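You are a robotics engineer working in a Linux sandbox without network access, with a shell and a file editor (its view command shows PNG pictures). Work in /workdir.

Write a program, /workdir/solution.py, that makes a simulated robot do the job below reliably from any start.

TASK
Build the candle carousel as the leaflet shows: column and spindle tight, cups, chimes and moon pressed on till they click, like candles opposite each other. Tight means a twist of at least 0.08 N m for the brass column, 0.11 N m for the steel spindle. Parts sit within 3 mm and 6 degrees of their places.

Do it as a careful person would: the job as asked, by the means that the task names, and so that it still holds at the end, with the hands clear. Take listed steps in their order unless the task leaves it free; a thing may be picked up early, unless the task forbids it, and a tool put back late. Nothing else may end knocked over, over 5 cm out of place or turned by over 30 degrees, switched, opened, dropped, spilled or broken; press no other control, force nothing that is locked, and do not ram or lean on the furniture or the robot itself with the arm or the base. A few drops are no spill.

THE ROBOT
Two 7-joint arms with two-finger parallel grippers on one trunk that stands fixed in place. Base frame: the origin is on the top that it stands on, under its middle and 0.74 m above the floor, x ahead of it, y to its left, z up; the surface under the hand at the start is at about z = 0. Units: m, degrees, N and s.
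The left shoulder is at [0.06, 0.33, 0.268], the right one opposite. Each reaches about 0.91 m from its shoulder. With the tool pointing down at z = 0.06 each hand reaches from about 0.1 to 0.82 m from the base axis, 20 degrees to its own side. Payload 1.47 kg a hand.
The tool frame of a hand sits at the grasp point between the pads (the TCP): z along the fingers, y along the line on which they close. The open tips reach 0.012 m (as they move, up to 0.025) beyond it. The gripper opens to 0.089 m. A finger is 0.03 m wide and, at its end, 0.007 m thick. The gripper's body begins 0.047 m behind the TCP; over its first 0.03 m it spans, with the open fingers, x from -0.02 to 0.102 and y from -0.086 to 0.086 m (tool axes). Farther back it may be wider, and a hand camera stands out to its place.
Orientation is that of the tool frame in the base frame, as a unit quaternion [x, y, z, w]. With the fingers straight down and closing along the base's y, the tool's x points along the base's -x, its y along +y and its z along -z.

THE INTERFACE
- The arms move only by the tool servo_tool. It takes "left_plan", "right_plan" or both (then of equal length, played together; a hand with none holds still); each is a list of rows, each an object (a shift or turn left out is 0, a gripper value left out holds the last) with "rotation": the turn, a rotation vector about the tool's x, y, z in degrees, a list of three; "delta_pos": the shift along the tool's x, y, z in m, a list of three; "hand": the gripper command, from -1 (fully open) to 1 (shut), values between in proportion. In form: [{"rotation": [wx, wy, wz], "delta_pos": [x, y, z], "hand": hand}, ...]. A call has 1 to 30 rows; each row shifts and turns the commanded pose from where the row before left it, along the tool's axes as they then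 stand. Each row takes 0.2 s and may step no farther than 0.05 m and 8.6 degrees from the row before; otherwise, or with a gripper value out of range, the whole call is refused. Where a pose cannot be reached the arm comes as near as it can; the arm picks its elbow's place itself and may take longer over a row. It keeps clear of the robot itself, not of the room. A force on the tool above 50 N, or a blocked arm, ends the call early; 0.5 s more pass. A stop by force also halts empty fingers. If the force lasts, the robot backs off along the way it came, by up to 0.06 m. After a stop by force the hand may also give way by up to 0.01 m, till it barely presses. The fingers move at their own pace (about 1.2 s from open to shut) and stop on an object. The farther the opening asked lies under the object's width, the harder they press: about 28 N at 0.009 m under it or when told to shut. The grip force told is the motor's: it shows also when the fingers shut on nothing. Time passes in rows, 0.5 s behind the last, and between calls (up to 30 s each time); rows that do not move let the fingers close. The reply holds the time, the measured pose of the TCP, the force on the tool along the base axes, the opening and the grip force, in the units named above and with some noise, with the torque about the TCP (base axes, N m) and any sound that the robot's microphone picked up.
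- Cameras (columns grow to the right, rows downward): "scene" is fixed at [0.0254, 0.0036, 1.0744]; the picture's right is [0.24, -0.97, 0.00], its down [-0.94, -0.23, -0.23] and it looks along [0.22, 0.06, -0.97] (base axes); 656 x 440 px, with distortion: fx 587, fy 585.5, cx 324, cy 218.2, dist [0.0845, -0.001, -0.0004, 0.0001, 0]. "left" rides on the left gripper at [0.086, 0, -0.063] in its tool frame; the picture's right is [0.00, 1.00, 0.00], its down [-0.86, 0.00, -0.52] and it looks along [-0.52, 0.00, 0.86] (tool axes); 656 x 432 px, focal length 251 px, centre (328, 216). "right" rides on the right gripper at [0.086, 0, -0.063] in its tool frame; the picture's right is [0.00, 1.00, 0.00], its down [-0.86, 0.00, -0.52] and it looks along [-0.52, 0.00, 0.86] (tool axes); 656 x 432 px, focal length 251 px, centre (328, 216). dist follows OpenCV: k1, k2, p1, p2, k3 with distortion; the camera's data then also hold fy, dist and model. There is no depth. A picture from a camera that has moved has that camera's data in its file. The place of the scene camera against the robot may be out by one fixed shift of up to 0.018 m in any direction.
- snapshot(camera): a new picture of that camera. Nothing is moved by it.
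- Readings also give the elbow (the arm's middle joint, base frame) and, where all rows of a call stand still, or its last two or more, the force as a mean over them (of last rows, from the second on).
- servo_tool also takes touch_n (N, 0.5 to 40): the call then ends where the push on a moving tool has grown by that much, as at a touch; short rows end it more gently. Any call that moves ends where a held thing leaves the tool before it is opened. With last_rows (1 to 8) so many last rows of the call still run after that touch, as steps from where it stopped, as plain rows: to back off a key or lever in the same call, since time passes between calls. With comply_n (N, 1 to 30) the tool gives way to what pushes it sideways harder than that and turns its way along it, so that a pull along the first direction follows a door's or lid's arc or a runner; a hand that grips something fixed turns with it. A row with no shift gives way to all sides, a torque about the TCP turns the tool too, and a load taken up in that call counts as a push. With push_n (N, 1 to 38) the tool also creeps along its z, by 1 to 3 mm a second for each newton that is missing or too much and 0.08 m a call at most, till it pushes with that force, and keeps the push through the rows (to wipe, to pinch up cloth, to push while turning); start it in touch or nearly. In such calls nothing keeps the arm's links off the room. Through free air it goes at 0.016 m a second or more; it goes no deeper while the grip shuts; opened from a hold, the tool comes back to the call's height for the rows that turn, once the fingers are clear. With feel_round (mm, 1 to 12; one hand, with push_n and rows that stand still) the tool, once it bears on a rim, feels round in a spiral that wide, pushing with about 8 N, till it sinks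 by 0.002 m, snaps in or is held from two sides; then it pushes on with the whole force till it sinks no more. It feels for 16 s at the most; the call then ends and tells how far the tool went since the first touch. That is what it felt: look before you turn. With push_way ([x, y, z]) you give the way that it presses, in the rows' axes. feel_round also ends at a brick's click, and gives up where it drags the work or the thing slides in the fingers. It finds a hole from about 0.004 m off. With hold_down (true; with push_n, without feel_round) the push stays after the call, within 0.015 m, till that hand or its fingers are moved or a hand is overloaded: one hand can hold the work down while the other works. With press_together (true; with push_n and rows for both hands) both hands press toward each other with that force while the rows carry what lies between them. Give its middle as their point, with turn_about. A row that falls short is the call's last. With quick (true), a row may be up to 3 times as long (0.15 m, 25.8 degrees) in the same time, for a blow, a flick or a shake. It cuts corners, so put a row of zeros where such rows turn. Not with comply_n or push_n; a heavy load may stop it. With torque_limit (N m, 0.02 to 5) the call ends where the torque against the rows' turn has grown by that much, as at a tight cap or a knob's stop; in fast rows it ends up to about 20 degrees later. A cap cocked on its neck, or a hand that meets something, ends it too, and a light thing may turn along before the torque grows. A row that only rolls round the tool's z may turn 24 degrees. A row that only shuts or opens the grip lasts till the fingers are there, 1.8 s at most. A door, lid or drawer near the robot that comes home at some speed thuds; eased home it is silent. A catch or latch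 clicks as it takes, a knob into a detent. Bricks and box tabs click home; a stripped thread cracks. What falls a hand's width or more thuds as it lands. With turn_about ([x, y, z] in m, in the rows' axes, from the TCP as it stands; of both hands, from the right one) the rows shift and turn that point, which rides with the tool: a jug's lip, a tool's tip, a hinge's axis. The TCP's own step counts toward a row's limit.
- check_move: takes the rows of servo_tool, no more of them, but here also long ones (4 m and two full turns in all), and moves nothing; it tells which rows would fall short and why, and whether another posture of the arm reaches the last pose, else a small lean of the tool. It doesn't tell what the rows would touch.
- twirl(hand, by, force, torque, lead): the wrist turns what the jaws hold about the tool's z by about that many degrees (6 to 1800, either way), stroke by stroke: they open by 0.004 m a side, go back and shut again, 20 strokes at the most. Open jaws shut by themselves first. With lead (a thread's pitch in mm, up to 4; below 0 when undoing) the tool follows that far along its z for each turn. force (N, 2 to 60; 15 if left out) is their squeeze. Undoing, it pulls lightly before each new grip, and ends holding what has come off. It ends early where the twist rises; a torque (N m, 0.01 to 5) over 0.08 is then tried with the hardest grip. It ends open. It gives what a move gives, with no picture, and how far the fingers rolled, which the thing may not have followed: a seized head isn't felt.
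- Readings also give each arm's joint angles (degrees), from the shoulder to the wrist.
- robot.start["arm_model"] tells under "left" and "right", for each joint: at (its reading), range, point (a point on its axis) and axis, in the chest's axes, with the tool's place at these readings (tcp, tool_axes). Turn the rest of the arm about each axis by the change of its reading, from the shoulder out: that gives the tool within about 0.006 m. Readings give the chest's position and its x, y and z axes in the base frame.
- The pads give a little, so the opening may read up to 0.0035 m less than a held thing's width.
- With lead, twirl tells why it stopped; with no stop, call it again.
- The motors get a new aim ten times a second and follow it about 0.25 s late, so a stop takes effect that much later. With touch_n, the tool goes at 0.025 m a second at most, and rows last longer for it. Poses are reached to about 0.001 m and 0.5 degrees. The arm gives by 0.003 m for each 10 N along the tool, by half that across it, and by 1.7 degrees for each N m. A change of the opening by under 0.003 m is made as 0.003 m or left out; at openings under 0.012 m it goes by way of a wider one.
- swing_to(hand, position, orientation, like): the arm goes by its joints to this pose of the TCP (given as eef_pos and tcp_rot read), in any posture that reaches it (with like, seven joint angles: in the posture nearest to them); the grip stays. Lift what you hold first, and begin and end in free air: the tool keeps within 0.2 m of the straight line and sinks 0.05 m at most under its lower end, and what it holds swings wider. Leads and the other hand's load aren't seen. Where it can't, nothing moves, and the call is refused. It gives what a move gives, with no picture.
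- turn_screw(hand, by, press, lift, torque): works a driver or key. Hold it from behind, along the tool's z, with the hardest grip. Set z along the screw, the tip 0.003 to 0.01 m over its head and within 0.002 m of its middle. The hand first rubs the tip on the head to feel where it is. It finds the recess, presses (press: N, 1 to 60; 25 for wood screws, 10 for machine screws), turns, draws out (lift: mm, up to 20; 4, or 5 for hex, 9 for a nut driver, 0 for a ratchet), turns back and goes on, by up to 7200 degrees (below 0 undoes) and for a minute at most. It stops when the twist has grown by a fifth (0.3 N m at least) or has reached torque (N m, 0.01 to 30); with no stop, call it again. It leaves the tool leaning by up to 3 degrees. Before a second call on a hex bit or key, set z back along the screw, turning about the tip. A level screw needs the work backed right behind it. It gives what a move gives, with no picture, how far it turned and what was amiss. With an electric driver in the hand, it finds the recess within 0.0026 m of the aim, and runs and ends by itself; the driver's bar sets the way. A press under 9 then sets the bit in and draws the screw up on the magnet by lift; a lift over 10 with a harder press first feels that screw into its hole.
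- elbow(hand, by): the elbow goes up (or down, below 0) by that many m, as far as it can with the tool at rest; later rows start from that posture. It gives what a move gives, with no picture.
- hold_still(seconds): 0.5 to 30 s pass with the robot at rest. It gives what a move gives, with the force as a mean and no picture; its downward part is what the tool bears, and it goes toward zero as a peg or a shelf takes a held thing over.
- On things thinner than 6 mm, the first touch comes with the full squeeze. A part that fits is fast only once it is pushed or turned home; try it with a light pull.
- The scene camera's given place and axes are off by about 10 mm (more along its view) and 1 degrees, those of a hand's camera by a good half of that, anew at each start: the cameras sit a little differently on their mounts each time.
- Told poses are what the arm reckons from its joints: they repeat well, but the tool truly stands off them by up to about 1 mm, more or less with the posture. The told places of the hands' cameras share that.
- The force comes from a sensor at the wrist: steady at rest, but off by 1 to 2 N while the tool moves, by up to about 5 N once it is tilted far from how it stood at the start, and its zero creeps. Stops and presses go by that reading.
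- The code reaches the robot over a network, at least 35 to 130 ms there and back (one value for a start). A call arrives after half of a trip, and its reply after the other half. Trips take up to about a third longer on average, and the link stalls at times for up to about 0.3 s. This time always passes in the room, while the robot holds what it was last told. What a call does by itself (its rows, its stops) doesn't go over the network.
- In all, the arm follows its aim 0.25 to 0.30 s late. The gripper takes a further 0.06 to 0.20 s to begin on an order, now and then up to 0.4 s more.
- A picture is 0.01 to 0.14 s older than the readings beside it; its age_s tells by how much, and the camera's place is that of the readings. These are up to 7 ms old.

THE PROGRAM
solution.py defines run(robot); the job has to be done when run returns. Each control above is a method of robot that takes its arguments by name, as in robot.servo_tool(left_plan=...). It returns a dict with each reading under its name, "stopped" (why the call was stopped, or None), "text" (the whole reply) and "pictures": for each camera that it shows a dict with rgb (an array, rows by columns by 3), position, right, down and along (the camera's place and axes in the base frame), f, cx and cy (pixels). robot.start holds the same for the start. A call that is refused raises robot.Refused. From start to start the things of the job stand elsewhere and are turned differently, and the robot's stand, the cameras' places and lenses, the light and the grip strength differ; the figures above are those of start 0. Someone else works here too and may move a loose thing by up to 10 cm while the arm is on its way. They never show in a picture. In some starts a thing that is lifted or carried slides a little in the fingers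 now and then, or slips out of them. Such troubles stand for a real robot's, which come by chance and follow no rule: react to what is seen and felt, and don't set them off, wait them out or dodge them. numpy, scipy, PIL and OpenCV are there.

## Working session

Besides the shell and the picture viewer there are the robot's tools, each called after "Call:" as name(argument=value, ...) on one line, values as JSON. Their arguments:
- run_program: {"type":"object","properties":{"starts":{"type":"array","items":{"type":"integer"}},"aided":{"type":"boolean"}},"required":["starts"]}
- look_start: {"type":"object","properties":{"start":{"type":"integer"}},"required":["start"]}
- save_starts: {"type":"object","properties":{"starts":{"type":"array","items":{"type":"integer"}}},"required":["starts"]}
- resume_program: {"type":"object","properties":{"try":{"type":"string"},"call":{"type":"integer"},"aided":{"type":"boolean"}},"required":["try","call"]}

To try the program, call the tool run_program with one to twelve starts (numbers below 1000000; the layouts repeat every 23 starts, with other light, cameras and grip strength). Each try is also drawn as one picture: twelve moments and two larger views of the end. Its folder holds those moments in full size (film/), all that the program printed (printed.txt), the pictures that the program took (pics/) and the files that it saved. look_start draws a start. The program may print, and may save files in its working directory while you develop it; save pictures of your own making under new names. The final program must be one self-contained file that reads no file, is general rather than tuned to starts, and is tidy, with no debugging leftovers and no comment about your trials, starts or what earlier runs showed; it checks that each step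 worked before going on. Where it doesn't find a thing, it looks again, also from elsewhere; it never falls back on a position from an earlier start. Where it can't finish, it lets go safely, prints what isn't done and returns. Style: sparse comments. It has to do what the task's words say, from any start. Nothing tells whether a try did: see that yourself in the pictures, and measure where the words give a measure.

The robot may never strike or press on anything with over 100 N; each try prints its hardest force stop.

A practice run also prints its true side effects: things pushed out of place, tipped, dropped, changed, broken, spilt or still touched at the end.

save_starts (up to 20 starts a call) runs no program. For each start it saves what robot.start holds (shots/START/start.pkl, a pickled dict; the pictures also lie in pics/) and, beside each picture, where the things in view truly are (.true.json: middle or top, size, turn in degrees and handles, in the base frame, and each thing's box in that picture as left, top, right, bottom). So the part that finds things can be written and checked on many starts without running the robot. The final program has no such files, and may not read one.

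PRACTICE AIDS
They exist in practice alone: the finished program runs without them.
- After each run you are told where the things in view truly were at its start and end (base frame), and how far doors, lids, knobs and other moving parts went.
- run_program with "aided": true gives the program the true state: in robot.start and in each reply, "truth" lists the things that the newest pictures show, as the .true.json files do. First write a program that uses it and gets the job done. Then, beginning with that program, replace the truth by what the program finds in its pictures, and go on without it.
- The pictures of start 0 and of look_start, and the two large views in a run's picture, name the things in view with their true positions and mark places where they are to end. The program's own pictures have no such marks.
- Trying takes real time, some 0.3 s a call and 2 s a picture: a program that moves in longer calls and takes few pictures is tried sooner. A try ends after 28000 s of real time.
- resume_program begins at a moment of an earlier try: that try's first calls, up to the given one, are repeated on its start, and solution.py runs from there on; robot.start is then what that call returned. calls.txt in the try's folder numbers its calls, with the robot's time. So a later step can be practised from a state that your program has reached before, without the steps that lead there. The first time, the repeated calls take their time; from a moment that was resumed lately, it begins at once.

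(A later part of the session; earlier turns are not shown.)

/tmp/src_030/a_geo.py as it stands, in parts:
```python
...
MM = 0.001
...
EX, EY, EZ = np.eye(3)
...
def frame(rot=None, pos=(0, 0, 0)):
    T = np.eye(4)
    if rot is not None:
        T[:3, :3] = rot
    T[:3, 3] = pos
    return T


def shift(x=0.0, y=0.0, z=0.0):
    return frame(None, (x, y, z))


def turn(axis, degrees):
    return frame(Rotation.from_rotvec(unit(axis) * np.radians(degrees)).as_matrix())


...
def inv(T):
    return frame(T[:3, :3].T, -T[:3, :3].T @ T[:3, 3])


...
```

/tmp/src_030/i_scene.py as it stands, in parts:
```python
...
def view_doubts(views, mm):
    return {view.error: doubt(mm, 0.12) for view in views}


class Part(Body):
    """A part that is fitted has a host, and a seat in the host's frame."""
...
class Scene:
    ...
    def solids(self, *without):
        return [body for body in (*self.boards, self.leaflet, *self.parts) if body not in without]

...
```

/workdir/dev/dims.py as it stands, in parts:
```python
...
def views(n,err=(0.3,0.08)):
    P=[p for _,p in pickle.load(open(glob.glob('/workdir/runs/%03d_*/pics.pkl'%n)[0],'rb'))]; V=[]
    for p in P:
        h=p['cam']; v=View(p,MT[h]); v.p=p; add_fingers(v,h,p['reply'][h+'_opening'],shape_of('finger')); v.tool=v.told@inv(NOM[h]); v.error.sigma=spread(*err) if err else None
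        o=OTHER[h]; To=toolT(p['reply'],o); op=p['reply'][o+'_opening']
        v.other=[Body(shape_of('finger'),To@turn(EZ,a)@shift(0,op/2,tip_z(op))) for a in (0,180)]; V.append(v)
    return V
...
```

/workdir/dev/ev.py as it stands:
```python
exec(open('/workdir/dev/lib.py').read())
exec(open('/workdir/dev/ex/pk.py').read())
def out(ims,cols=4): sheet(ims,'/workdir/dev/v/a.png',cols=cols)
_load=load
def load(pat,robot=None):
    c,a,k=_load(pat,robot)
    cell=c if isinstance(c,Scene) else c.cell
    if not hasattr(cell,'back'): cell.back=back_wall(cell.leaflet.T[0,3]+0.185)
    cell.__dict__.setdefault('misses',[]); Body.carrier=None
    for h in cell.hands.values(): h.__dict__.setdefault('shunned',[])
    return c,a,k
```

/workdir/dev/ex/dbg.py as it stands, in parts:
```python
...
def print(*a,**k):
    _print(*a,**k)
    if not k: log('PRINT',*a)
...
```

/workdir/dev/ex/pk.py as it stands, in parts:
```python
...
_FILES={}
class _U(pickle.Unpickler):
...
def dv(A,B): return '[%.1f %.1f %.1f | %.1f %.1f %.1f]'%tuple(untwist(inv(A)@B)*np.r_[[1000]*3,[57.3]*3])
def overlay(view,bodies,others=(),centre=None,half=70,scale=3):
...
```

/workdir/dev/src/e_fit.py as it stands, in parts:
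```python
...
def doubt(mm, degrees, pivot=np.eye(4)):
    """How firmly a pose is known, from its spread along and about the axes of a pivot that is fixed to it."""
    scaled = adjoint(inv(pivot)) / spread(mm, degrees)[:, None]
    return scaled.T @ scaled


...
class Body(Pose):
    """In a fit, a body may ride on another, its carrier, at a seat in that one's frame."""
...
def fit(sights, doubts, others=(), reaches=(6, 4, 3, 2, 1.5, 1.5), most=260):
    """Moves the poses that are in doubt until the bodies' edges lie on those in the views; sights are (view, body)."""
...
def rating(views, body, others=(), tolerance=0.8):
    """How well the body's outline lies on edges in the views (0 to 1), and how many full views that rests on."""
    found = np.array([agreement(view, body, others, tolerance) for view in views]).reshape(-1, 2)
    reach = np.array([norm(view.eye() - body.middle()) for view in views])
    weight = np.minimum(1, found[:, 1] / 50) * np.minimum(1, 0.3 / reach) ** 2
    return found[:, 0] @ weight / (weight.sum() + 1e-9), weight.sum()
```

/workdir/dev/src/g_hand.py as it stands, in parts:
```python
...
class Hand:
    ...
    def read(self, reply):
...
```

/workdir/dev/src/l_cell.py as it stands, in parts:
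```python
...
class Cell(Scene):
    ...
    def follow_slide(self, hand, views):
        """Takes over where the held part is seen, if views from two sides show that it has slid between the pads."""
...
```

View /workdir/dev/v/a.png

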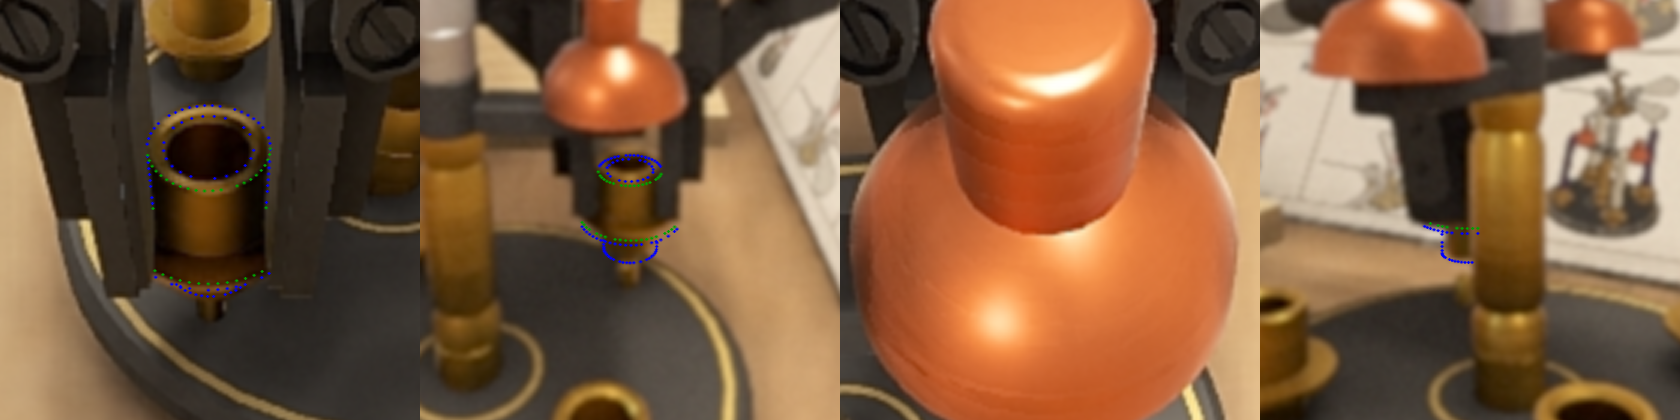

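```bash
cd /workdir && cat > /tmp/t.py <<'EOF'
exec(open('/workdir/dev/ev.py').read())
ims=[]
c,a,k=load('030_start21/ev/0592_follow_slide.pkl'); h,v=a; part=h.held; o=c.solids(part)
ims+=[overlay(x,[part],o,half=hh,scale=210//hh) for x,hh in zip(v,(52,26))]
c.follow_slide(h,v); print(dv(inv(h.grasp.T),h.grip),[np.round(rating([x],part,o),2) for x in v])
ims+=[overlay(x,[part],o,half=hh,scale=210//hh) for x,hh in zip(v,(52,26))]
out(ims,4)
EOF
python3 /tmp/t.py; awk '{n=substr($1,2)+0; if(n>=603 && n<=664) print}' runs/030_start21/log.txt | cut -c1-150 | head -70
```

```text
[1.8 3.5 0.1 | 10.1 -5.3 0.1] [array([0.77, 1.  ]), array([0.3, 1. ])]
#603 t993   . snap left
#603 t993 > follow_slide left
#603 t993 < follow_slide 2 views slid [1.4 3.0 0.6 | 10.2 -5.1 0.1] cpu 2.6
#603 t993 > measure left base
#603 t993 < measure 0.59 slid [0.6 1.1 0.5 | 8.5 -4.7 0.1] host [356.7 57.5 -0.1] y-5.1 t0.0 0.82 
#603 t993 > insert left base
#604 t997   . servo l [401.5  95.6  65.7] F [-0.6  0.1 -0.8] Mz 0.04 o 19.4 
#605 t999   . servo l [401.1  94.9  62.1] F [-0.3  0.9 -0.4] Mz 0.04 o 19.1  !! stopped in row 5 (left hand): TOUCH; 
#606 t1000   . servo l [401.3  94.6  62.3] F [-0.9  0.7  2.3] Mz 0.04 o 19.1 
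#607 t1001   . servo l [401.3  94.6  62.3] F [-0.8  0.3  3.8] Mz 0.04 o 19.1 
#608 t1002   . servo l [401.4  94.5  62.3] F [-3.   1.7  7.3] Mz 0.04 o 19.1 
#609 t1004   . servo l [401.4  94.7  62.3] F [-4.   0.6 10.6] Mz 0.04 o 19.1 
#610 t1005   . servo l [400.8  94.7  62.9] F [-0.6  0.3 -0.8] Mz 0.03 o 19.1 
#611 t1006   . servo l [401.3  94.5  65.9] F [-0.6  0.1 -0.6] Mz 0.04 o 19.1 
#612 t1007   . servo l [401.3  94.5  65.7] F [-0.6  0.1 -0.6] Mz 0.04 o 19.1 
#613 t1008   . servo l [401.1  94.7  62.3] F [-1.   0.5  0.2] Mz 0.05 o 19.1  !! stopped in row 5 (left hand): TOUCH; 
#614 t1010   . servo l [401.2  94.7  62.3] F [-1.8  0.7  2.6] Mz 0.05 o 19.1 
#615 t1011   . servo l [401.2  94.7  62.3] F [-2.8  1.3  5. ] Mz 0.05 o 19.1 
#616 t1012   . servo l [401.1  94.7  62.3] F [-2.4  0.8  6.2] Mz 0.05 o 19.1 
#617 t1013   . servo l [401.1  94.7  62.3] F [-4.1  1.7 10.6] Mz 0.05 o 19.1 
#618 t1015   . servo l [401.   94.8  62.3] F [-1.1  0.2  0.3] Mz 0.04 o 19.1 
#619 t1016   . servo l [401.4  94.6  65.5] F [-0.6  0.1 -0.7] Mz 0.04 o 19.1 
#620 t1017   . servo l [401.2  96.1  65.2] F [-0.6  0.2 -0.7] Mz 0.03 o 19.1 
#621 t1019   . servo l [401.2  96.4  60.6] F [-0.6  0.2 -0.7] Mz 0.03 o 19.1  !! stopped in row 6 (left hand): TOUCH; 
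#622 t1020   . servo l [400.9  96.1  60.2] F [-0.6  2.2  1.8] Mz 0.04 o 19.1 
#623 t1021   . servo l [401.   96.1  57.9] F [-0.2  1.2 -0.7] Mz 0.04 o 19.1 
#624 t1022   . servo l [400.8  96.3  56.6] F [-0.6  1.1 -0.2] Mz 0.04 o 19.1 
#625 t1023   . servo l [400.9  96.4  55.6] F [-0.3  0.3  0. ] Mz 0.04 o 19.1 
#626 t1025   . servo l [401.   96.4  55.5] F [-1.3  0.5  2.7] Mz 0.03 o 19.1 
#627 t1026   . servo l [401.   96.3  55.4] F [-2.2  1.   5. ] Mz 0.03 o 19.1 
#628 t1027   . servo l [401.1  96.1  54.7] F [-2.5  1.3  5.9] Mz 0.03 o 19.1 
#629 t1028   . servo l [401.1  96.   54.4] F [-3.4  3.3  9.5] Mz 0.03 o 19.1 
#630 t1029   . servo l [401.2  95.9  55.4] F [-1.4  0.4  2.8] Mz 0.03 o 19.1 
#631 t1031   . servo l [401.2  95.9  54.6] F [-2.5  1.2  5.7] Mz 0.03 o 19.1 
#632 t1032   . servo l [401.2  95.8  54.5] F [-4.2  2.1  9.6] Mz 0.03 o 19.1 
#633 t1033   . servo l [401.1  95.9  54.5] F [-3.9  1.6 11.2] Mz 0.04 o 19.1 
#634 t1034   . servo l [401.1  95.8  54.3] F [-5.7  2.6 15.6] Mz 0.04 o 19.1 
#635 t1035   . servo l [401.   95.8  54.2] F [-6.1  2.6 19.3] Mz 0.03 o 19.1 
#636 t1037   . servo l [401.   95.8  54.2] F [-5.4  2.  20.6] Mz 0.04 o 19.1 
#637 t1038   . servo l [400.8  95.9  54. ] F [-5.5  3.6 24.5] Mz 0.04 o 19.1 
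#638 t1039   . servo l [400.9  95.9  54. ] F [-7.5  3.  28.9] Mz 0.03 o 19.1 
#639 t1040   . servo l [400.8  95.9  53.9] F [-6.3  3.7 30.2] Mz 0.03 o 19.1 
#640 t1041   . servo l [400.7  95.9  53.8] F [-6.8  3.6 33.9] Mz 0.03 o 19.1 
#641 t1043   . servo l [400.6  95.9  53.7] F [-7.3  3.6 37.7] Mz 0.04 o 19.1 
#642 t1044   . servo l [400.6  95.9  53.6] F [-7.5  3.3 41.1] Mz 0.03 o 19.1 
#643 t1045   . servo l [400.6  95.8  53.6] F [-6.6  2.7 39.2] Mz 0.03 o 19.1 
#644 t1046   . servo l [400.6  95.8  53.5] F [-5.5  2.1 36.5] Mz 0.03 o 19.1 
#645 t1048   . servo l [400.7  95.7  53.3] F [-4.5  1.5 34.2] Mz 0.04 o 19.1 
#646 t1049   . servo l [400.6  95.7  53.3] F [-3.6  1.1 31.9] Mz 0.04 o 19.1 
#647 t1050   . servo l [400.6  95.7  53.3] F [-2.5  0.7 29.4] Mz 0.04 o 19.1 
#648 t1051   . servo l [400.6  95.7  53.3] F [-1.4  0.1 27. ] Mz 0.03 o 19.1 
#649 t1052   . servo l [400.6  95.7  53.3] F [-0.3 -0.4 24.5] Mz 0.04 o 19.1 
#650 t1054   . servo l [400.5  95.7  53.3] F [ 0.7 -0.9 22.1] Mz 0.02 o 19.1 
#651 t1055   . servo l [400.5  95.7  53.3] F [ 1.8 -1.4 19.7] Mz 0.03 o 19.1 
#652 t1056   . servo l [400.5  95.7  53.3] F [ 2.9 -1.9 17.2] Mz 0.03 o 19.1 
#653 t1057   . servo l [400.5  95.7  53.3] F [ 3.9 -2.5 14.8] Mz 0.03 o 19.1 
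#654 t1058   . servo l [400.5  95.7  53.3] F [ 5.  -3.1 12.4] Mz 0.04 o 19.1 
#655 t1060   . servo l [400.4  95.7  53.4] F [ 6.1 -3.6 10. ] Mz 0.04 o 19.1 
#655 t1060 < insert TROUBLE the cup didn't click
#655 t1060 < place TROUBLE the cup didn't click
#655 t1060 PRINT Trouble: the cup didn't click.
#655 t1060 > recover
#656 t1060   . servo r [276.6  23.5 174.6] F [-1.   1.8  0.6] Mz -0.28 o 20.9 
#657 t1065   . swing r [ 300.  -320.   300.3] F [ 0.1  0.2 -0.3] Mz -0.01 o 20.9 q [ -5 -49   5 144   4  85 148] off 1
#658 t1067   . servo l [396.8  99.1 221.2] F [-0.6  0.1 -0.9] Mz 0.03 o 19.1 
#658 t1067 > set_down left
#659 t1069   . swing l [340.2 299.9 165.2] F [-0.5  0.2 -0.8] Mz 0.03 o 19.1 q [ 11 -34 -11 158   4  56 -96] off 1
#660 t1075   . servo l [339.7 300.2  63. ] F [-0.7  0.3 -0.7] Mz 0.04 o 19.1 
#661 t1077   . servo l [340.4 300.4  58.1] F [-0.6  0.4  0.2] Mz 0.05 o 19.1  !! stopped in row 5 (left hand): TOUCH; 
#662 t1078   . servo l [340.4 300.4  58. ] F [-0.6  0.4 -0.1] Mz 0.04 o 27.7 
```

View /workdir/dev/v/a.png

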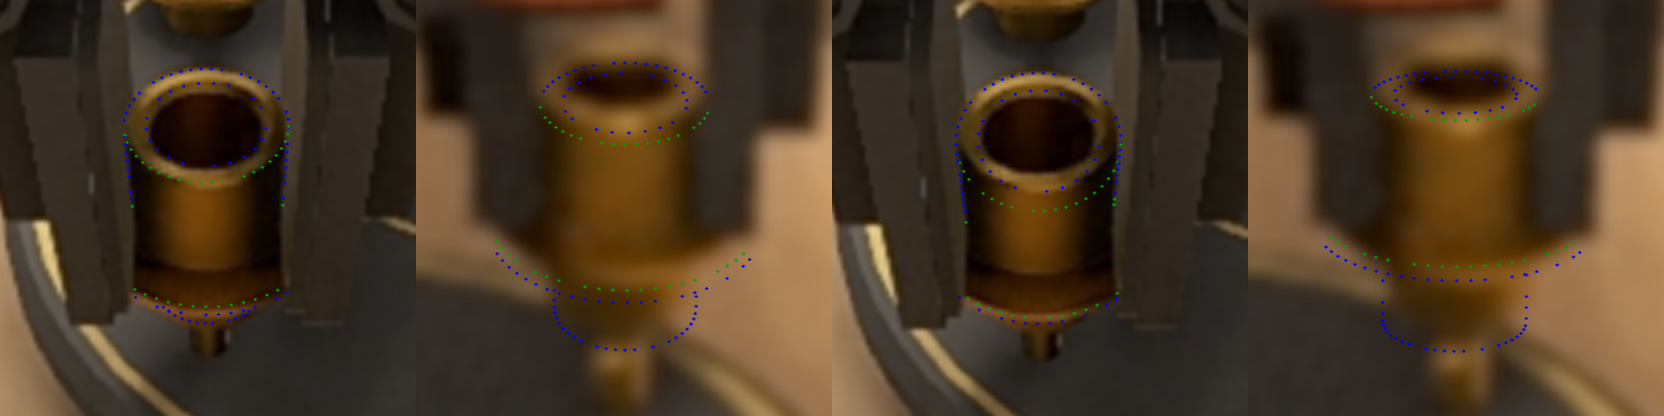

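```bash
cd /workdir && cat > /tmp/t.py <<'EOF'
exec(open('/workdir/dev/ev.py').read())
def test(c,hand,views):
    part, pads = hand.held, frame(hand.grasp.T[:3, :3], hand.grasp.centre)
    others = c.solids(part); e0=[v.error.T for v in views]
    def refined(T):
        for v,e in zip(views,e0): v.error.T=e
        seen = Part(part.kind, T)
        fit([(view, seen) for view in views], {seen: hand.grasp.doubt(1.5, 2.5), **view_doubts(views[1:], 1.2)}, others)
        seen.r=np.round([rating([view], seen, others)[0] for view in views],2)
        seen.merit = min(seen.r) / 2 + rating(views, seen, others)[0] / 2
        return seen
    if len(views)<2: return
    still=refined(part.T)
    if still.merit>0.68: return still.merit
    for v,e in zip(views,e0): v.error.T=e
    slides = itertools.product(np.arange(-9, 10, 3) * MM, np.arange(-6, 13, 3) * MM, range(-30, 31, 6))
    tries = [part.T @ pads @ shift(x, 0, z) @ turn(EY, a) @ inv(pads) for x, z, a in slides]
    tries.sort(key=lambda T: -rating(views, Body(part.shape, T), others, 2.5)[0])
    best = max(map(refined, tries[:6]), key=merit_of)
    print(f[-33:-17],part.kind,'still %.2f'%still.merit,still.r,'best %.2f'%best.merit,best.r,dv(part.T@pads,best.T@pads),'<<<' if best.merit>max(.45,still.merit+.1) else '',flush=True)
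    return still.merit
ms={}
for f in sorted(glob.glob('/workdir/runs/%s_start*/ev/*follow_slide.pkl'%sys.argv[1])):
    c,a,k=load(f); kind=a[0].held.kind; m=test(c,*a); ms.setdefault(kind,[]).append(m or 0); _U.cache.clear(); _FILES.clear()
for k,v in ms.items(): print(k,len(v),np.round(np.percentile(v,[5,25,50,75]),2))
EOF
export OMP_NUM_THREADS=1; (python3 /tmp/t.py 029 > /tmp/a.txt 2>&1 & python3 /tmp/t.py 030 > /tmp/b.txt 2>&1; wait); cat /tmp/a.txt /tmp/b.txt
```

```text
_start10/ev/0457 cup still 0.66 [0.7  0.65] best 0.68 [0.71 0.67] [-0.3 -0.0 0.5 | 0.3 -1.3 0.1] 
_start10/ev/0782 vane still 0.61 [0.59 0.66] best 0.66 [0.65 0.69] [-0.5 0.3 0.1 | -0.7 0.9 -0.7] 
_start11/ev/0546 cup still 0.67 [0.73 0.65] best 0.67 [0.73 0.65] [0.0 0.0 0.1 | -0.1 -0.1 -0.0] 
_start11/ev/0807 vane still 0.68 [0.64 0.79] best 0.68 [0.64 0.79] [-0.6 0.2 0.0 | -0.3 0.8 0.5] 
_start11/ev/0907 vane still 0.57 [0.53 0.69] best 0.63 [0.57 0.8 ] [4.4 0.1 0.7 | -0.0 -1.8 0.5] 
_start11/ev/0936 vane still 0.67 [0.63 0.8 ] best 0.68 [0.63 0.81] [0.7 0.0 -1.4 | 0.3 -0.2 -0.5] 
_start12/ev/0254 spindle still 0.64 [0.74 0.6 ] best 0.65 [0.74 0.61] [-0.3 0.2 -0.1 | -0.1 -3.4 -0.1] 
_start12/ev/0563 cup still 0.67 [0.66 0.71] best 0.67 [0.66 0.71] [0.1 -0.1 -0.4 | -0.4 -0.6 0.1] 
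_start12/ev/0609 cup still 0.66 [0.69 0.65] best 0.67 [0.69 0.67] [-0.6 -0.1 -0.4 | 0.3 -0.2 -0.0] 
_start12/ev/0900 vane still 0.65 [0.85 0.58] best 0.65 [0.85 0.59] [-0.3 0.0 0.9 | 0.1 -1.8 0.4] 
_start12/ev/0988 vane still 0.59 [0.71 0.55] best 0.65 [0.71 0.63] [-1.1 0.1 1.8 | 0.8 0.8 0.1] 
_start12/ev/1040 vane still 0.65 [0.64 0.69] best 0.66 [0.65 0.7 ] [1.3 0.4 -1.3 | 0.0 -0.6 -0.5] 
_start12/ev/1075 vane still 0.66 [0.63 0.73] best 0.69 [0.68 0.72] [0.8 -0.2 -3.0 | -0.3 0.7 -0.3] 
_start12/ev/1123 moon still 0.61 [0.58 0.7 ] best 0.63 [0.61 0.7 ] [-1.1 -0.1 1.6 | -1.1 -0.5 1.5] 
_start15/ev/0189 spindle still 0.66 [0.65 0.69] best 0.67 [0.66 0.7 ] [-2.4 0.2 2.3 | -0.2 0.0 0.0] 
_start15/ev/0335 chime still 0.64 [0.86 0.57] best 0.78 [0.84 0.76] [-0.1 0.2 0.1 | 0.8 1.7 -0.0] <<<
_start15/ev/0452 cup still 0.64 [0.6  0.75] best 0.65 [0.61 0.75] [0.1 -0.2 -0.3 | -0.9 -0.6 -0.1] 
_start15/ev/0688 purple candle still 0.65 [0.58 0.86] best 0.67 [0.6  0.86] [-0.8 -0.0 1.1 | 0.7 3.2 -0.0] 
_start15/ev/0722 white candle still 0.68 [0.63 0.82] best 0.68 [0.63 0.82] [-1.2 -0.1 1.2 | 0.0 -0.3 0.0] 
_start15/ev/0818 vane still 0.61 [0.58 0.68] best 0.68 [0.67 0.71] [2.2 0.1 0.7 | -0.3 -1.8 -0.3] 
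_start15/ev/0851 vane still 0.67 [0.77 0.64] best 0.67 [0.77 0.64] [0.2 0.2 -0.3 | -0.4 0.4 -0.0] 
_start15/ev/0953 vane still 0.67 [0.71 0.66] best 0.68 [0.73 0.67] [1.0 0.2 -3.5 | -0.2 0.1 -0.4] 
_start15/ev/0969 vane still 0.51 [0.43 0.76] best 0.53 [0.56 0.52] [0.0 -0.3 -3.0 | -1.2 28.8 -0.9] 
_start15/ev/1000 moon still 0.67 [0.67 0.67] best 0.67 [0.67 0.67] [0.2 -0.2 0.6 | 0.7 -0.0 0.6] 
_start16/ev/0496 cup still 0.53 [0.69 0.48] best 0.75 [0.74 0.8 ] [-0.2 0.2 3.5 | 0.2 2.3 0.0] <<<
_start16/ev/0773 vane still 0.61 [0.66 0.59] best 0.66 [0.7  0.65] [0.4 0.1 -3.9 | -0.4 -0.9 -0.2] 
_start16/ev/1056 vane still 0.61 [0.56 0.77] best 0.61 [0.56 0.77] [1.1 0.2 -0.7 | -0.4 -0.8 0.1] 
_start16/ev/1152 vane still 0.68 [0.76 0.65] best 0.68 [0.8  0.64] [-0.5 0.1 1.8 | -0.5 -3.4 -0.2] 
_start16/ev/1220 vane still 0.65 [0.6  0.79] best 0.69 [0.69 0.69] [-0.9 -0.1 -0.2 | 0.2 -0.8 0.1] 
_start16/ev/1280 vane still 0.55 [0.55 0.56] best 0.60 [0.68 0.57] [-1.2 -0.2 1.2 | -0.3 -0.6 0.1] 
_start16/ev/1330 moon still 0.64 [0.57 0.95] best 0.76 [0.71 0.95] [-2.0 -0.0 1.8 | 0.4 2.5 0.5] <<<
9_start2/ev/0485 cup still 0.36 [0.28 0.59] best 0.75 [0.73 0.82] [0.3 -0.2 7.0 | 0.0 -0.5 -0.0] <<<
9_start2/ev/0785 white candle still 0.60 [0.74 0.56] best 0.70 [0.77 0.67] [-2.3 0.1 2.8 | 0.2 0.5 -0.0] 
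9_start2/ev/0880 vane still 0.67 [0.78 0.63] best 0.67 [0.78 0.63] [0.4 -0.1 -0.1 | -0.3 -0.3 0.5] 
9_start2/ev/0896 vane still 0.58 [0.55 0.67] best 0.70 [0.68 0.74] [-2.4 0.2 2.2 | 0.6 -0.0 0.1] <<<
9_start2/ev/0915 vane still 0.64 [0.61 0.74] best 0.69 [0.66 0.79] [-2.6 0.1 0.4 | 0.4 1.1 0.2] 
9_start2/ev/0970 vane still 0.66 [0.63 0.76] best 0.76 [0.76 0.77] [-2.7 -0.1 -1.0 | -0.2 2.7 0.3] 
9_start2/ev/1162 vane still 0.65 [0.78 0.61] best 0.65 [0.78 0.61] [-0.3 0.1 -0.3 | -0.0 0.3 0.0] 
9_start2/ev/1195 vane still 0.58 [0.52 0.73] best 0.58 [0.52 0.73] [-1.9 -0.2 -0.9 | 0.5 2.0 0.6] 
9_start6/ev/0210 spindle still 0.47 [0.75 0.38] best 0.58 [0.68 0.54] [-5.8 -0.0 5.5 | -0.1 2.5 0.0] <<<
9_start6/ev/0548 cup still 0.68 [0.73 0.66] best 0.71 [0.71 0.71] [-0.1 0.0 0.7 | -0.3 -7.7 0.0] 
9_start6/ev/0681 white candle still 0.64 [0.71 0.61] best 0.64 [0.71 0.61] [0.1 0.0 0.2 | 0.2 -0.9 0.0] 
9_start6/ev/0816 vane still 0.66 [0.61 0.81] best 0.69 [0.64 0.82] [1.9 -0.2 -1.4 | 0.1 0.0 -0.1] 
9_start6/ev/0932 vane still 0.61 [0.73 0.57] best 0.61 [0.73 0.57] [-0.4 0.1 -0.2 | -0.2 -0.2 0.2] 
9_start7/ev/0232 spindle still 0.50 [0.62 0.45] best 0.50 [0.53 0.49] [-8.1 0.0 9.2 | -0.2 -1.7 0.0] 
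9_start7/ev/0437 cup still 0.64 [0.61 0.72] best 0.64 [0.61 0.72] [-0.1 0.0 -0.3 | 0.1 0.4 -0.1] 
9_start7/ev/0492 cup still 0.67 [0.62 0.81] best 0.68 [0.63 0.81] [-0.2 0.0 -0.2 | 0.5 -0.3 0.0] 
9_start7/ev/0538 cup still 0.60 [0.58 0.65] best 0.60 [0.6 0.6] [0.5 0.0 -0.4 | -1.0 -0.2 -0.1] 
9_start7/ev/0672 purple candle still 0.64 [0.6  0.78] best 0.69 [0.66 0.79] [0.2 -0.5 -4.0 | -0.4 0.1 0.0] 
9_start7/ev/0738 white candle still 0.60 [0.56 0.71] best 0.60 [0.56 0.71] [-1.4 0.1 1.7 | 0.2 0.1 -0.0] 
9_start7/ev/0775 hub still 0.67 [0.79 0.63] best 0.67 [0.77 0.64] [0.3 0.1 -0.9 | -0.3 1.1 0.1] 
9_start7/ev/0805 vane still 0.61 [0.69 0.58] best 0.64 [0.72 0.61] [-1.3 0.1 0.5 | -0.7 -1.5 0.1] 
9_start7/ev/0853 vane still 0.57 [0.7  0.52] best 0.62 [0.71 0.59] [2.4 -0.0 -4.6 | -0.3 0.6 0.3] 
9_start7/ev/0869 vane still 0.57 [0.51 0.73] best 0.62 [0.6  0.66] [0.7 0.1 -1.1 | 0.9 -3.7 -0.9] 
9_start7/ev/0908 vane still 0.49 [0.43 0.66] best 0.58 [0.56 0.63] [-0.2 0.1 -3.4 | 0.3 2.7 -0.4] 
9_start7/ev/0927 vane still 0.59 [0.54 0.74] best 0.62 [0.63 0.62] [1.8 -0.0 -2.7 | 0.3 -6.8 -0.2] 
9_start7/ev/0936 vane still 0.62 [0.55 0.82] best 0.65 [0.65 0.66] [2.8 0.2 -2.1 | 0.6 1.4 0.6] 
9_start7/ev/0982 vane still 0.67 [0.74 0.64] best 0.67 [0.74 0.64] [0.3 -0.0 -0.3 | 0.1 0.1 0.0] 
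9_start7/ev/1013 vane still 0.62 [0.75 0.57] best 0.62 [0.75 0.57] [0.2 0.0 -0.9 | -0.3 -0.7 0.3] 
9_start8/ev/0210 bar still 0.68 [0.73 0.66] best 0.68 [0.73 0.66] [-0.1 0.0 0.8 | 0.1 -0.5 -0.1] 
9_start8/ev/0244 spindle still 0.65 [0.64 0.69] best 0.68 [0.68 0.68] [-2.5 -0.1 1.7 | 0.2 2.2 -0.2] 
9_start8/ev/0455 cup still 0.66 [0.62 0.8 ] best 0.67 [0.63 0.8 ] [-0.2 -0.0 -0.0 | -0.3 0.1 0.1] 
9_start8/ev/0504 cup still 0.66 [0.63 0.75] best 0.66 [0.63 0.75] [0.1 0.1 -0.0 | 0.0 0.6 0.1] 
9_start8/ev/0656 purple candle still 0.57 [0.48 0.84] best 0.68 [0.63 0.84] [-2.6 0.0 2.5 | 0.7 6.7 -0.1] <<<
9_start8/ev/0776 white candle still 0.63 [0.6  0.71] best 0.63 [0.6  0.71] [-1.0 0.3 0.9 | 0.0 -0.4 -0.1] 
9_start8/ev/0808 hub still 0.65 [0.78 0.61] best 0.67 [0.79 0.63] [-0.1 0.1 -0.0 | 0.2 0.4 -0.1] 
9_start8/ev/0838 vane still 0.67 [0.69 0.67] best 0.67 [0.69 0.67] [0.0 0.1 -0.6 | -0.0 -0.4 0.3] 
9_start8/ev/0848 vane still 0.55 [0.74 0.49] best 0.55 [0.74 0.49] [0.1 -0.0 -0.6 | 0.0 -0.2 -0.1] 
9_start8/ev/0958 vane still 0.59 [0.76 0.53] best 0.67 [0.69 0.67] [-0.3 0.1 -0.2 | -0.0 0.0 0.4] 
9_start8/ev/1023 vane still 0.66 [0.66 0.66] best 0.69 [0.7  0.68] [2.5 -0.1 -4.1 | 0.4 1.4 0.3] 
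9_start8/ev/1040 vane still 0.66 [0.65 0.69] best 0.69 [0.69 0.7 ] [-2.7 0.0 2.4 | -0.7 -1.0 -0.2] 
9_start8/ev/1056 vane still 0.64 [0.75 0.6 ] best 0.72 [0.72 0.74] [-1.4 -0.2 4.5 | 0.1 -1.4 0.4] 
9_start8/ev/1069 vane still 0.59 [0.54 0.74] best 0.59 [0.54 0.74] [-0.0 0.0 0.4 | 0.2 0.6 0.4] 
9_start9/ev/0790 hub still 0.66 [0.85 0.59] best 0.66 [0.85 0.6 ] [0.1 -0.0 0.1 | 0.1 0.5 -0.0] 
9_start9/ev/0822 vane still 0.64 [0.61 0.74] best 0.70 [0.68 0.77] [3.7 -0.1 -0.3 | -0.4 0.6 -0.2] 
9_start9/ev/0884 vane still 0.66 [0.64 0.72] best 0.68 [0.68 0.69] [5.7 -0.2 -0.5 | -0.1 1.7 0.9] 
9_start9/ev/0914 vane still 0.66 [0.64 0.73] best 0.66 [0.64 0.73] [0.6 0.1 -1.3 | 0.5 0.5 0.1] 
9_start9/ev/0945 vane still 0.67 [0.66 0.68] best 0.67 [0.66 0.68] [1.1 -0.1 -1.4 | -0.2 0.1 0.3] 
9_start9/ev/0996 moon still 0.65 [0.6  0.82] best 0.68 [0.65 0.81] [-2.6 0.5 -0.2 | 0.3 7.6 -0.7] 
column 15 [0.78 0.81 0.83 0.84]
bar 10 [0.69 0.73 0.75 0.77]
spindle 10 [0.49 0.64 0.68 0.74]
chime 23 [0.7  0.78 0.82 0.85]
cup 40 [0.59 0.67 0.71 0.73]
purple candle 21 [0.64 0.75 0.78 0.8 ]
white candle 20 [0.6  0.68 0.73 0.75]
hub 10 [0.66 0.68 0.74 0.77]
vane 91 [0.5  0.61 0.67 0.71]
moon 20 [0.64 0.71 0.73 0.77]
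0_start0/ev/0417 chime still 0.66 [0.74 0.63] best 0.69 [0.75 0.67] [0.8 0.2 -0.5 | 0.4 0.3 -0.0] 
0_start0/ev/0475 cup still 0.65 [0.63 0.7 ] best 0.65 [0.64 0.68] [0.1 0.2 -0.2 | 0.7 -0.0 0.1] 
0_start0/ev/0520 cup still 0.61 [0.58 0.72] best 0.62 [0.59 0.71] [-0.4 0.1 0.2 | -0.3 0.5 0.0] 
0_start0/ev/0572 cup still 0.58 [0.58 0.59] best 0.59 [0.59 0.6 ] [-0.1 -0.1 -0.3 | 0.1 -2.6 0.0] 
0_start0/ev/0620 cup still 0.61 [0.61 0.62] best 0.61 [0.61 0.62] [-0.0 -0.0 -0.1 | -0.2 -1.4 0.0] 
0_start0/ev/0665 purple candle still 0.64 [0.59 0.79] best 0.74 [0.73 0.79] [-0.6 0.2 0.6 | -0.3 -0.7 0.0] <<<
0_start0/ev/0707 purple candle still 0.66 [0.65 0.69] best 0.66 [0.65 0.69] [-1.1 0.1 0.6 | 0.1 -0.4 -0.0] 
0_start0/ev/0746 white candle still 0.65 [0.64 0.69] best 0.65 [0.64 0.69] [-2.1 -0.1 1.8 | 0.5 -0.2 -0.0] 
0_start0/ev/0780 white candle still 0.64 [0.64 0.64] best 0.64 [0.64 0.64] [-1.0 -0.0 1.1 | 0.1 -0.4 -0.0] 
0_start0/ev/0813 hub still 0.66 [0.76 0.63] best 0.66 [0.76 0.63] [0.1 -0.0 0.1 | 0.2 -0.2 0.2] 
0_start0/ev/0853 vane still 0.62 [0.58 0.76] best 0.65 [0.64 0.7 ] [5.8 -0.3 -0.9 | 0.4 -1.0 -0.9] 
0_start0/ev/0869 vane still 0.66 [0.61 0.8 ] best 0.68 [0.67 0.71] [-1.5 -0.3 4.6 | 0.1 -1.6 -0.4] 
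0_start0/ev/0905 vane still 0.57 [0.51 0.75] best 0.61 [0.55 0.79] [-0.0 0.2 0.3 | -0.6 -0.3 -0.2] 
0_start0/ev/0934 vane still 0.59 [0.64 0.57] best 0.59 [0.64 0.57] [0.3 0.1 -0.2 | -0.7 -0.4 -0.3] 
0_start0/ev/1029 vane still 0.53 [0.49 0.63] best 0.54 [0.51 0.61] [1.0 0.2 -3.2 | -0.4 0.0 -0.8] 
0_start1/ev/0408 cup still 0.67 [0.64 0.74] best 0.69 [0.67 0.74] [-0.4 -0.0 0.1 | -0.1 -0.5 -0.0] 
0_start1/ev/0455 cup still 0.64 [0.72 0.61] best 0.64 [0.7  0.62] [-2.2 -0.1 2.2 | 0.1 -6.6 -0.0] 
0_start1/ev/0503 cup still 0.67 [0.69 0.66] best 0.67 [0.69 0.66] [0.1 0.0 0.3 | 0.3 -1.1 0.0] 
0_start1/ev/0551 cup still 0.60 [0.72 0.56] best 0.69 [0.72 0.68] [-1.2 -0.0 1.0 | 0.1 -7.2 -0.1] 
0_start1/ev/0818 vane still 0.62 [0.72 0.58] best 0.64 [0.7  0.62] [-0.8 0.1 0.2 | -1.1 -1.4 0.1] 
0_start1/ev/0864 vane still 0.61 [0.65 0.6 ] best 0.61 [0.65 0.6 ] [0.3 0.2 -0.2 | 0.0 -0.6 0.2] 
_start13/ev/0506 cup still 0.58 [0.69 0.55] best 0.58 [0.69 0.55] [-0.2 0.2 0.4 | -0.2 0.2 -0.0] 
_start13/ev/0554 cup still 0.65 [0.73 0.62] best 0.66 [0.68 0.65] [0.0 0.1 0.8 | -0.2 -9.7 -0.0] 
_start13/ev/0603 cup still 0.66 [0.75 0.63] best 0.68 [0.74 0.66] [-0.2 0.0 1.2 | -0.1 -9.3 0.1] 
_start13/ev/0653 cup still 0.67 [0.75 0.65] best 0.68 [0.75 0.66] [-0.7 -0.0 1.0 | 0.3 -10.3 0.1] 
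_start13/ev/0777 white candle still 0.68 [0.85 0.62] best 0.71 [0.77 0.69] [-4.9 0.2 0.6 | 0.4 2.5 -0.0] 
_start13/ev/0821 white candle still 0.66 [0.76 0.63] best 0.66 [0.76 0.63] [-1.5 0.2 1.2 | 0.3 -0.1 -0.1] 
_start13/ev/0882 vane still 0.60 [0.6 0.6] best 0.60 [0.6 0.6] [0.0 0.1 -0.2 | -0.7 -0.5 0.1] 
_start13/ev/0981 vane still 0.61 [0.53 0.83] best 0.62 [0.55 0.83] [0.1 -0.1 -1.8 | 0.3 -0.0 0.2] 
_start13/ev/0999 vane still 0.66 [0.63 0.74] best 0.66 [0.63 0.74] [-1.8 0.1 -1.1 | -0.7 -3.4 0.0] 
_start13/ev/1032 vane still 0.58 [0.52 0.75] best 0.59 [0.69 0.56] [2.5 0.1 4.4 | -0.3 -4.5 -1.0] 
_start13/ev/1063 vane still 0.59 [0.51 0.82] best 0.66 [0.64 0.72] [-0.0 -0.1 0.2 | -0.8 -2.0 0.1] 
_start13/ev/1078 vane still 0.59 [0.54 0.72] best 0.59 [0.54 0.72] [0.6 0.0 -1.3 | -0.2 -0.4 -0.8] 
_start14/ev/0084 column still 0.43 [0.34 0.7 ] best 0.51 [0.42 0.77] [-1.6 0.1 5.5 | 0.3 -0.5 0.0] 
_start14/ev/0096 column still 0.50 [0.43 0.7 ] best 0.85 [0.84 0.89] [-3.4 0.1 10.5 | 0.1 0.0 -0.0] <<<
_start14/ev/0225 spindle still 0.67 [0.62 0.84] best 0.70 [0.65 0.84] [-3.3 0.1 3.0 | 0.3 0.2 -0.0] 
_start14/ev/0434 cup still 0.64 [0.57 0.83] best 0.67 [0.64 0.77] [-1.9 0.1 2.1 | 0.2 2.3 -0.0] 
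_start14/ev/0484 cup still 0.64 [0.63 0.66] best 0.66 [0.66 0.67] [-0.5 0.0 2.0 | 0.4 -3.0 -0.1] 
_start14/ev/0530 cup still 0.63 [0.58 0.77] best 0.69 [0.68 0.73] [-1.6 0.1 1.9 | 0.0 1.8 -0.0] 
_start14/ev/0583 cup still 0.65 [0.67 0.65] best 0.65 [0.67 0.65] [-0.5 0.0 0.3 | -0.2 -0.1 -0.0] 
_start14/ev/0711 white candle still 0.66 [0.64 0.72] best 0.66 [0.64 0.72] [-1.7 -0.1 1.4 | -0.1 0.2 0.0] 
_start14/ev/0725 white candle still 0.68 [0.64 0.8 ] best 0.68 [0.64 0.8 ] [-0.6 -0.1 0.4 | -0.2 -0.2 0.0] 
_start14/ev/0820 vane still 0.55 [0.75 0.48] best 0.56 [0.7  0.52] [0.1 0.0 -1.5 | 0.2 -0.0 0.0] 
_start14/ev/0863 vane still 0.56 [0.55 0.57] best 0.56 [0.58 0.56] [2.0 -0.0 -1.6 | 0.1 -1.5 -0.9] 
_start14/ev/0898 vane still 0.64 [0.63 0.66] best 0.64 [0.63 0.66] [2.3 0.2 -2.1 | -0.6 -0.2 -0.2] 
_start14/ev/0926 vane still 0.62 [0.61 0.66] best 0.62 [0.61 0.66] [1.5 0.3 -1.4 | -0.7 0.6 0.0] 
_start14/ev/0998 vane still 0.67 [0.63 0.79] best 0.67 [0.63 0.79] [-1.0 -0.0 0.1 | -0.5 -0.4 -0.0] 
_start14/ev/1017 vane still 0.55 [0.52 0.62] best 0.67 [0.69 0.67] [-1.6 0.2 3.3 | -0.4 4.1 -0.3] <<<
_start14/ev/1031 vane still 0.60 [0.57 0.7 ] best 0.71 [0.75 0.7 ] [-1.6 0.1 3.9 | -0.2 0.2 -0.5] <<<
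_start14/ev/1094 moon still 0.64 [0.64 0.66] best 0.66 [0.66 0.68] [-0.7 0.0 0.7 | -1.5 -0.2 1.4] 
_start17/ev/0484 cup still 0.68 [0.66 0.72] best 0.72 [0.72 0.73] [-0.5 0.1 2.7 | -0.0 -3.3 0.0] 
_start17/ev/0858 vane still 0.61 [0.59 0.68] best 0.61 [0.59 0.68] [1.3 0.1 -1.0 | -0.3 -0.4 -0.2] 
_start18/ev/0167 bar still 0.68 [0.65 0.75] best 0.68 [0.65 0.75] [-0.1 -0.0 1.7 | -0.3 -0.7 -0.0] 
_start18/ev/0495 cup still 0.66 [0.77 0.62] best 0.69 [0.77 0.66] [-0.1 -0.1 0.8 | -0.4 -0.4 -0.0] 
_start18/ev/0868 vane still 0.64 [0.6  0.74] best 0.69 [0.69 0.69] [3.8 -0.2 0.6 | -0.4 -2.2 0.8] 
_start18/ev/0928 vane still 0.58 [0.52 0.77] best 0.65 [0.6  0.78] [1.5 0.0 0.4 | 0.5 -0.4 0.1] 
_start18/ev/0937 vane still 0.55 [0.49 0.74] best 0.60 [0.55 0.75] [0.4 0.0 0.2 | -0.4 -1.8 -1.0] 
_start18/ev/0976 vane still 0.66 [0.59 0.88] best 0.64 [0.59 0.8 ] [0.3 -0.1 1.1 | -0.1 2.8 -0.4] 
_start18/ev/0985 vane still 0.57 [0.51 0.76] best 0.57 [0.51 0.76] [1.0 0.2 -1.1 | -0.3 0.1 -0.5] 
_start18/ev/0994 vane still 0.64 [0.58 0.83] best 0.69 [0.66 0.8 ] [-2.1 0.1 3.7 | 0.1 -0.8 -0.1] 
_start18/ev/1054 moon still 0.61 [0.59 0.67] best 0.61 [0.59 0.67] [-0.2 -0.1 0.1 | -0.6 0.5 -0.5] 
_start19/ev/0418 cup still 0.64 [0.65 0.64] best 0.70 [0.69 0.72] [-1.8 -0.1 2.7 | 0.2 1.6 -0.0] 
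_start19/ev/0470 cup still 0.68 [0.73 0.66] best 0.68 [0.73 0.66] [0.2 -0.2 0.3 | 0.2 0.4 0.1] 
_start19/ev/0596 cup still 0.62 [0.71 0.59] best 0.66 [0.7  0.65] [0.2 -0.0 0.2 | 0.2 -3.4 -0.0] 
_start19/ev/0718 white candle still 0.68 [0.84 0.62] best 0.68 [0.84 0.62] [-0.6 0.1 1.0 | 0.2 -0.4 -0.0] 
_start19/ev/0752 white candle still 0.67 [0.76 0.64] best 0.76 [0.77 0.76] [-2.5 0.0 2.1 | 0.0 0.4 -0.0] 
_start19/ev/0857 vane still 0.61 [0.58 0.72] best 0.62 [0.59 0.72] [2.0 -0.1 -2.6 | 0.1 -0.5 -0.2] 
_start19/ev/0890 vane still 0.66 [0.65 0.68] best 0.68 [0.68 0.68] [1.2 0.0 -1.3 | -0.2 -0.8 -0.6] 
_start19/ev/0921 vane still 0.53 [0.46 0.76] best 0.56 [0.52 0.68] [-2.7 -0.1 3.1 | 0.9 -6.3 -0.3] 
_start19/ev/0983 moon still 0.64 [0.57 0.85] best 0.65 [0.59 0.83] [-1.4 -0.8 0.7 | -0.3 -0.3 0.1] 
_start19/ev/1002 moon still 0.65 [0.67 0.65] best 0.65 [0.67 0.65] [0.6 -0.4 -0.1 | -0.0 0.8 0.4] 
_start20/ev/1663 vane still 0.62 [0.55 0.79] best 0.62 [0.55 0.79] [-0.1 0.2 -0.7 | 1.3 -0.1 -1.0] 
_start20/ev/1710 vane still 0.66 [0.67 0.65] best 0.66 [0.67 0.65] [1.4 0.1 -0.6 | 0.5 -0.4 -0.3] 
_start20/ev/1742 vane still 0.67 [0.63 0.77] best 0.70 [0.69 0.73] [0.2 0.2 -0.4 | -0.4 -2.3 0.2] 
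_start21/ev/0496 cup still 0.62 [0.75 0.57] best 0.65 [0.66 0.65] [0.1 -0.1 -0.2 | -0.4 -2.0 -0.0] 
_start21/ev/0544 cup still 0.66 [0.77 0.62] best 0.66 [0.77 0.62] [0.0 0.3 -0.2 | 0.6 -0.1 -0.0] 
_start21/ev/0592 cup still 0.55 [0.73 0.49] best 0.62 [0.69 0.6 ] [2.2 -0.1 -1.1 | -0.2 -10.0 -0.1] 
_start21/ev/0603 cup still 0.40 [0.   0.79] best 0.42 [0.   0.84] [-2.2 -0.0 -0.4 | -0.4 10.5 0.1] 
_start21/ev/0688 cup still 0.63 [0.76 0.59] best 0.65 [0.75 0.62] [0.6 -0.0 0.0 | -0.3 -11.5 0.0] 
_start21/ev/0751 cup still 0.66 [0.74 0.63] best 0.66 [0.73 0.64] [0.5 -0.1 -0.1 | -0.6 -13.0 -0.1] 
_start21/ev/0813 cup still 0.55 [0.76 0.48] best 0.65 [0.75 0.62] [0.7 -0.1 -0.3 | -0.5 -14.2 -0.1] <<<
_start21/ev/0824 cup still 0.40 [0.  0.8] best 0.43 [0.   0.86] [-2.4 -0.0 -1.0 | -0.7 14.5 0.1] 
_start21/ev/0883 cup still 0.66 [0.74 0.63] best 0.66 [0.68 0.65] [1.0 -0.0 0.1 | -0.5 -13.0 -0.1] 
_start21/ev/1131 vane still 0.64 [0.58 0.8 ] best 0.65 [0.6  0.78] [0.1 -0.0 -2.0 | -0.3 -1.0 0.0] 
_start21/ev/1184 vane still 0.48 [0.4  0.71] best 0.48 [0.41 0.7 ] [-0.3 0.2 -2.5 | -0.9 1.7 0.3] 
_start21/ev/1239 vane still 0.60 [0.54 0.77] best 0.69 [0.67 0.77] [2.2 -0.0 1.5 | -0.2 -2.3 0.8] 
_start21/ev/1246 vane still 0.58 [0.49 0.84] best 0.62 [0.55 0.82] [3.7 -0.1 -4.1 | 0.6 1.1 0.1] 
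_start21/ev/1261 vane still 0.63 [0.6  0.71] best 0.65 [0.64 0.68] [-0.4 0.1 2.6 | -0.3 -1.0 1.2] 
_start21/ev/1290 vane still 0.57 [0.5  0.77] best 0.63 [0.57 0.79] [-1.0 -0.2 1.8 | 0.6 -0.3 0.4] 
_start21/ev/1322 vane still 0.68 [0.62 0.84] best 0.65 [0.57 0.89] [1.8 -0.0 -3.3 | 0.0 1.1 0.3] 
0_start3/ev/0403 cup still 0.61 [0.66 0.59] best 0.70 [0.75 0.68] [-0.3 -0.2 3.1 | -0.1 -15.0 -0.0] 
0_start3/ev/0545 cup still 0.65 [0.73 0.62] best 0.65 [0.73 0.62] [-0.3 -0.0 0.3 | 0.7 0.8 -0.0] 
0_start3/ev/0760 vane still 0.58 [0.52 0.76] best 0.59 [0.53 0.76] [0.3 0.1 0.1 | 0.4 -0.1 -0.1] 
0_start3/ev/0790 vane still 0.65 [0.6  0.79] best 0.67 [0.62 0.8 ] [-1.0 0.1 1.9 | 0.2 -0.8 -0.3] 
0_start3/ev/0889 vane still 0.63 [0.58 0.76] best 0.65 [0.61 0.77] [1.3 -0.2 -2.2 | -0.3 -1.1 -0.3] 
0_start3/ev/0906 vane still 0.65 [0.62 0.73] best 0.65 [0.62 0.73] [0.2 -0.1 -1.2 | 0.8 1.3 -0.2] 
0_start3/ev/0915 vane still 0.60 [0.64 0.59] best 0.63 [0.62 0.64] [2.1 0.2 -3.3 | 0.6 0.4 -0.7] 
0_start3/ev/0924 vane still 0.62 [0.69 0.59] best 0.65 [0.67 0.64] [-0.9 -0.0 1.2 | 0.0 -0.2 0.2] 
0_start3/ev/0933 vane still 0.62 [0.59 0.71] best 0.64 [0.61 0.73] [-0.1 -0.2 2.1 | -0.0 -1.2 0.9] 
0_start3/ev/0940 vane still 0.66 [0.63 0.75] best 0.66 [0.63 0.75] [0.8 -0.2 -0.3 | -0.3 0.4 0.5] 
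0_start3/ev/1044 vane still 0.63 [0.59 0.76] best 0.64 [0.61 0.75] [0.0 0.1 -1.4 | -1.1 -0.0 -0.2] 
0_start3/ev/1061 vane still 0.44 [0.51 0.42] best 0.61 [0.63 0.6 ] [3.3 0.4 -2.0 | -0.8 9.4 0.3] <<<
0_start3/ev/1073 vane still 0.60 [0.68 0.57] best 0.67 [0.62 0.84] [-6.6 0.1 1.2 | -0.5 0.5 -0.1] 
0_start3/ev/1084 vane still 0.62 [0.61 0.64] best 0.64 [0.65 0.64] [-3.2 -0.1 0.4 | 0.4 0.2 0.1] 
0_start3/ev/1131 moon still 0.67 [0.75 0.65] best 0.69 [0.79 0.66] [-0.7 0.6 1.3 | 0.3 -0.4 -1.3] 
0_start4/ev/0469 cup still 0.68 [0.72 0.66] best 0.69 [0.71 0.69] [0.2 0.0 0.2 | -0.4 -0.9 0.0] 
0_start4/ev/0699 white candle still 0.65 [0.73 0.63] best 0.65 [0.73 0.63] [-1.1 -0.1 0.6 | 0.2 0.0 -0.0] 
0_start4/ev/0804 vane still 0.66 [0.73 0.63] best 0.72 [0.72 0.72] [0.1 0.0 0.8 | -0.3 0.6 0.3] 
0_start4/ev/0820 vane still 0.66 [0.71 0.65] best 0.67 [0.73 0.65] [0.1 0.0 0.2 | -0.0 0.2 0.0] 
0_start4/ev/0836 vane still 0.64 [0.63 0.67] best 0.64 [0.63 0.67] [-0.6 -0.0 0.7 | -0.3 -0.4 0.1] 
0_start4/ev/0890 vane still 0.66 [0.65 0.68] best 0.66 [0.66 0.67] [-0.1 -0.0 -1.3 | -1.1 -0.1 0.1] 
0_start4/ev/0910 vane still 0.53 [0.54 0.53] best 0.62 [0.69 0.6 ] [-4.1 0.1 1.3 | 0.7 0.4 0.5] 
0_start4/ev/0924 vane still 0.60 [0.54 0.78] best 0.75 [0.73 0.8 ] [-2.5 -0.1 2.5 | -0.4 0.5 -0.1] <<<
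0_start4/ev/0990 vane still 0.63 [0.56 0.85] best 0.64 [0.58 0.82] [-0.6 0.0 -0.2 | 0.6 -1.1 -0.3] 
0_start4/ev/1021 vane still 0.47 [0.7  0.39] best 0.64 [0.63 0.68] [1.7 -0.1 -2.2 | -0.4 -2.5 0.5] <<<
0_start4/ev/1035 vane still 0.59 [0.63 0.57] best 0.59 [0.63 0.57] [0.5 0.0 1.5 | 0.0 -1.1 -0.4] 
0_start5/ev/0206 bar still 0.65 [0.73 0.63] best 0.66 [0.75 0.63] [0.9 -0.1 -0.2 | -0.1 0.0 -0.1] 
0_start5/ev/0255 spindle still 0.67 [0.83 0.62] best 0.67 [0.83 0.62] [-0.3 -0.0 0.6 | -0.5 0.5 -0.0] 
0_start5/ev/0462 cup still 0.65 [0.74 0.62] best 0.65 [0.74 0.62] [-0.3 0.0 0.6 | -0.4 -1.3 0.0] 
0_start5/ev/0966 vane still 0.68 [0.65 0.76] best 0.68 [0.65 0.78] [-1.1 -0.2 -2.7 | 0.3 -1.1 0.8] 
0_start5/ev/0983 vane still 0.60 [0.77 0.54] best 0.63 [0.62 0.66] [0.7 0.1 -0.4 | 1.0 1.5 0.1] 
column 14 [0.47 0.75 0.8  0.83]
bar 16 [0.67 0.7  0.73 0.75]
spindle 12 [0.67 0.69 0.7  0.76]
chime 24 [0.72 0.78 0.82 0.83]
cup 56 [0.55 0.64 0.66 0.71]
purple candle 24 [0.67 0.76 0.78 0.82]
white candle 25 [0.65 0.68 0.72 0.76]
hub 12 [0.71 0.77 0.78 0.79]
vane 94 [0.53 0.6  0.64 0.69]
moon 21 [0.64 0.7  0.73 0.74]
```

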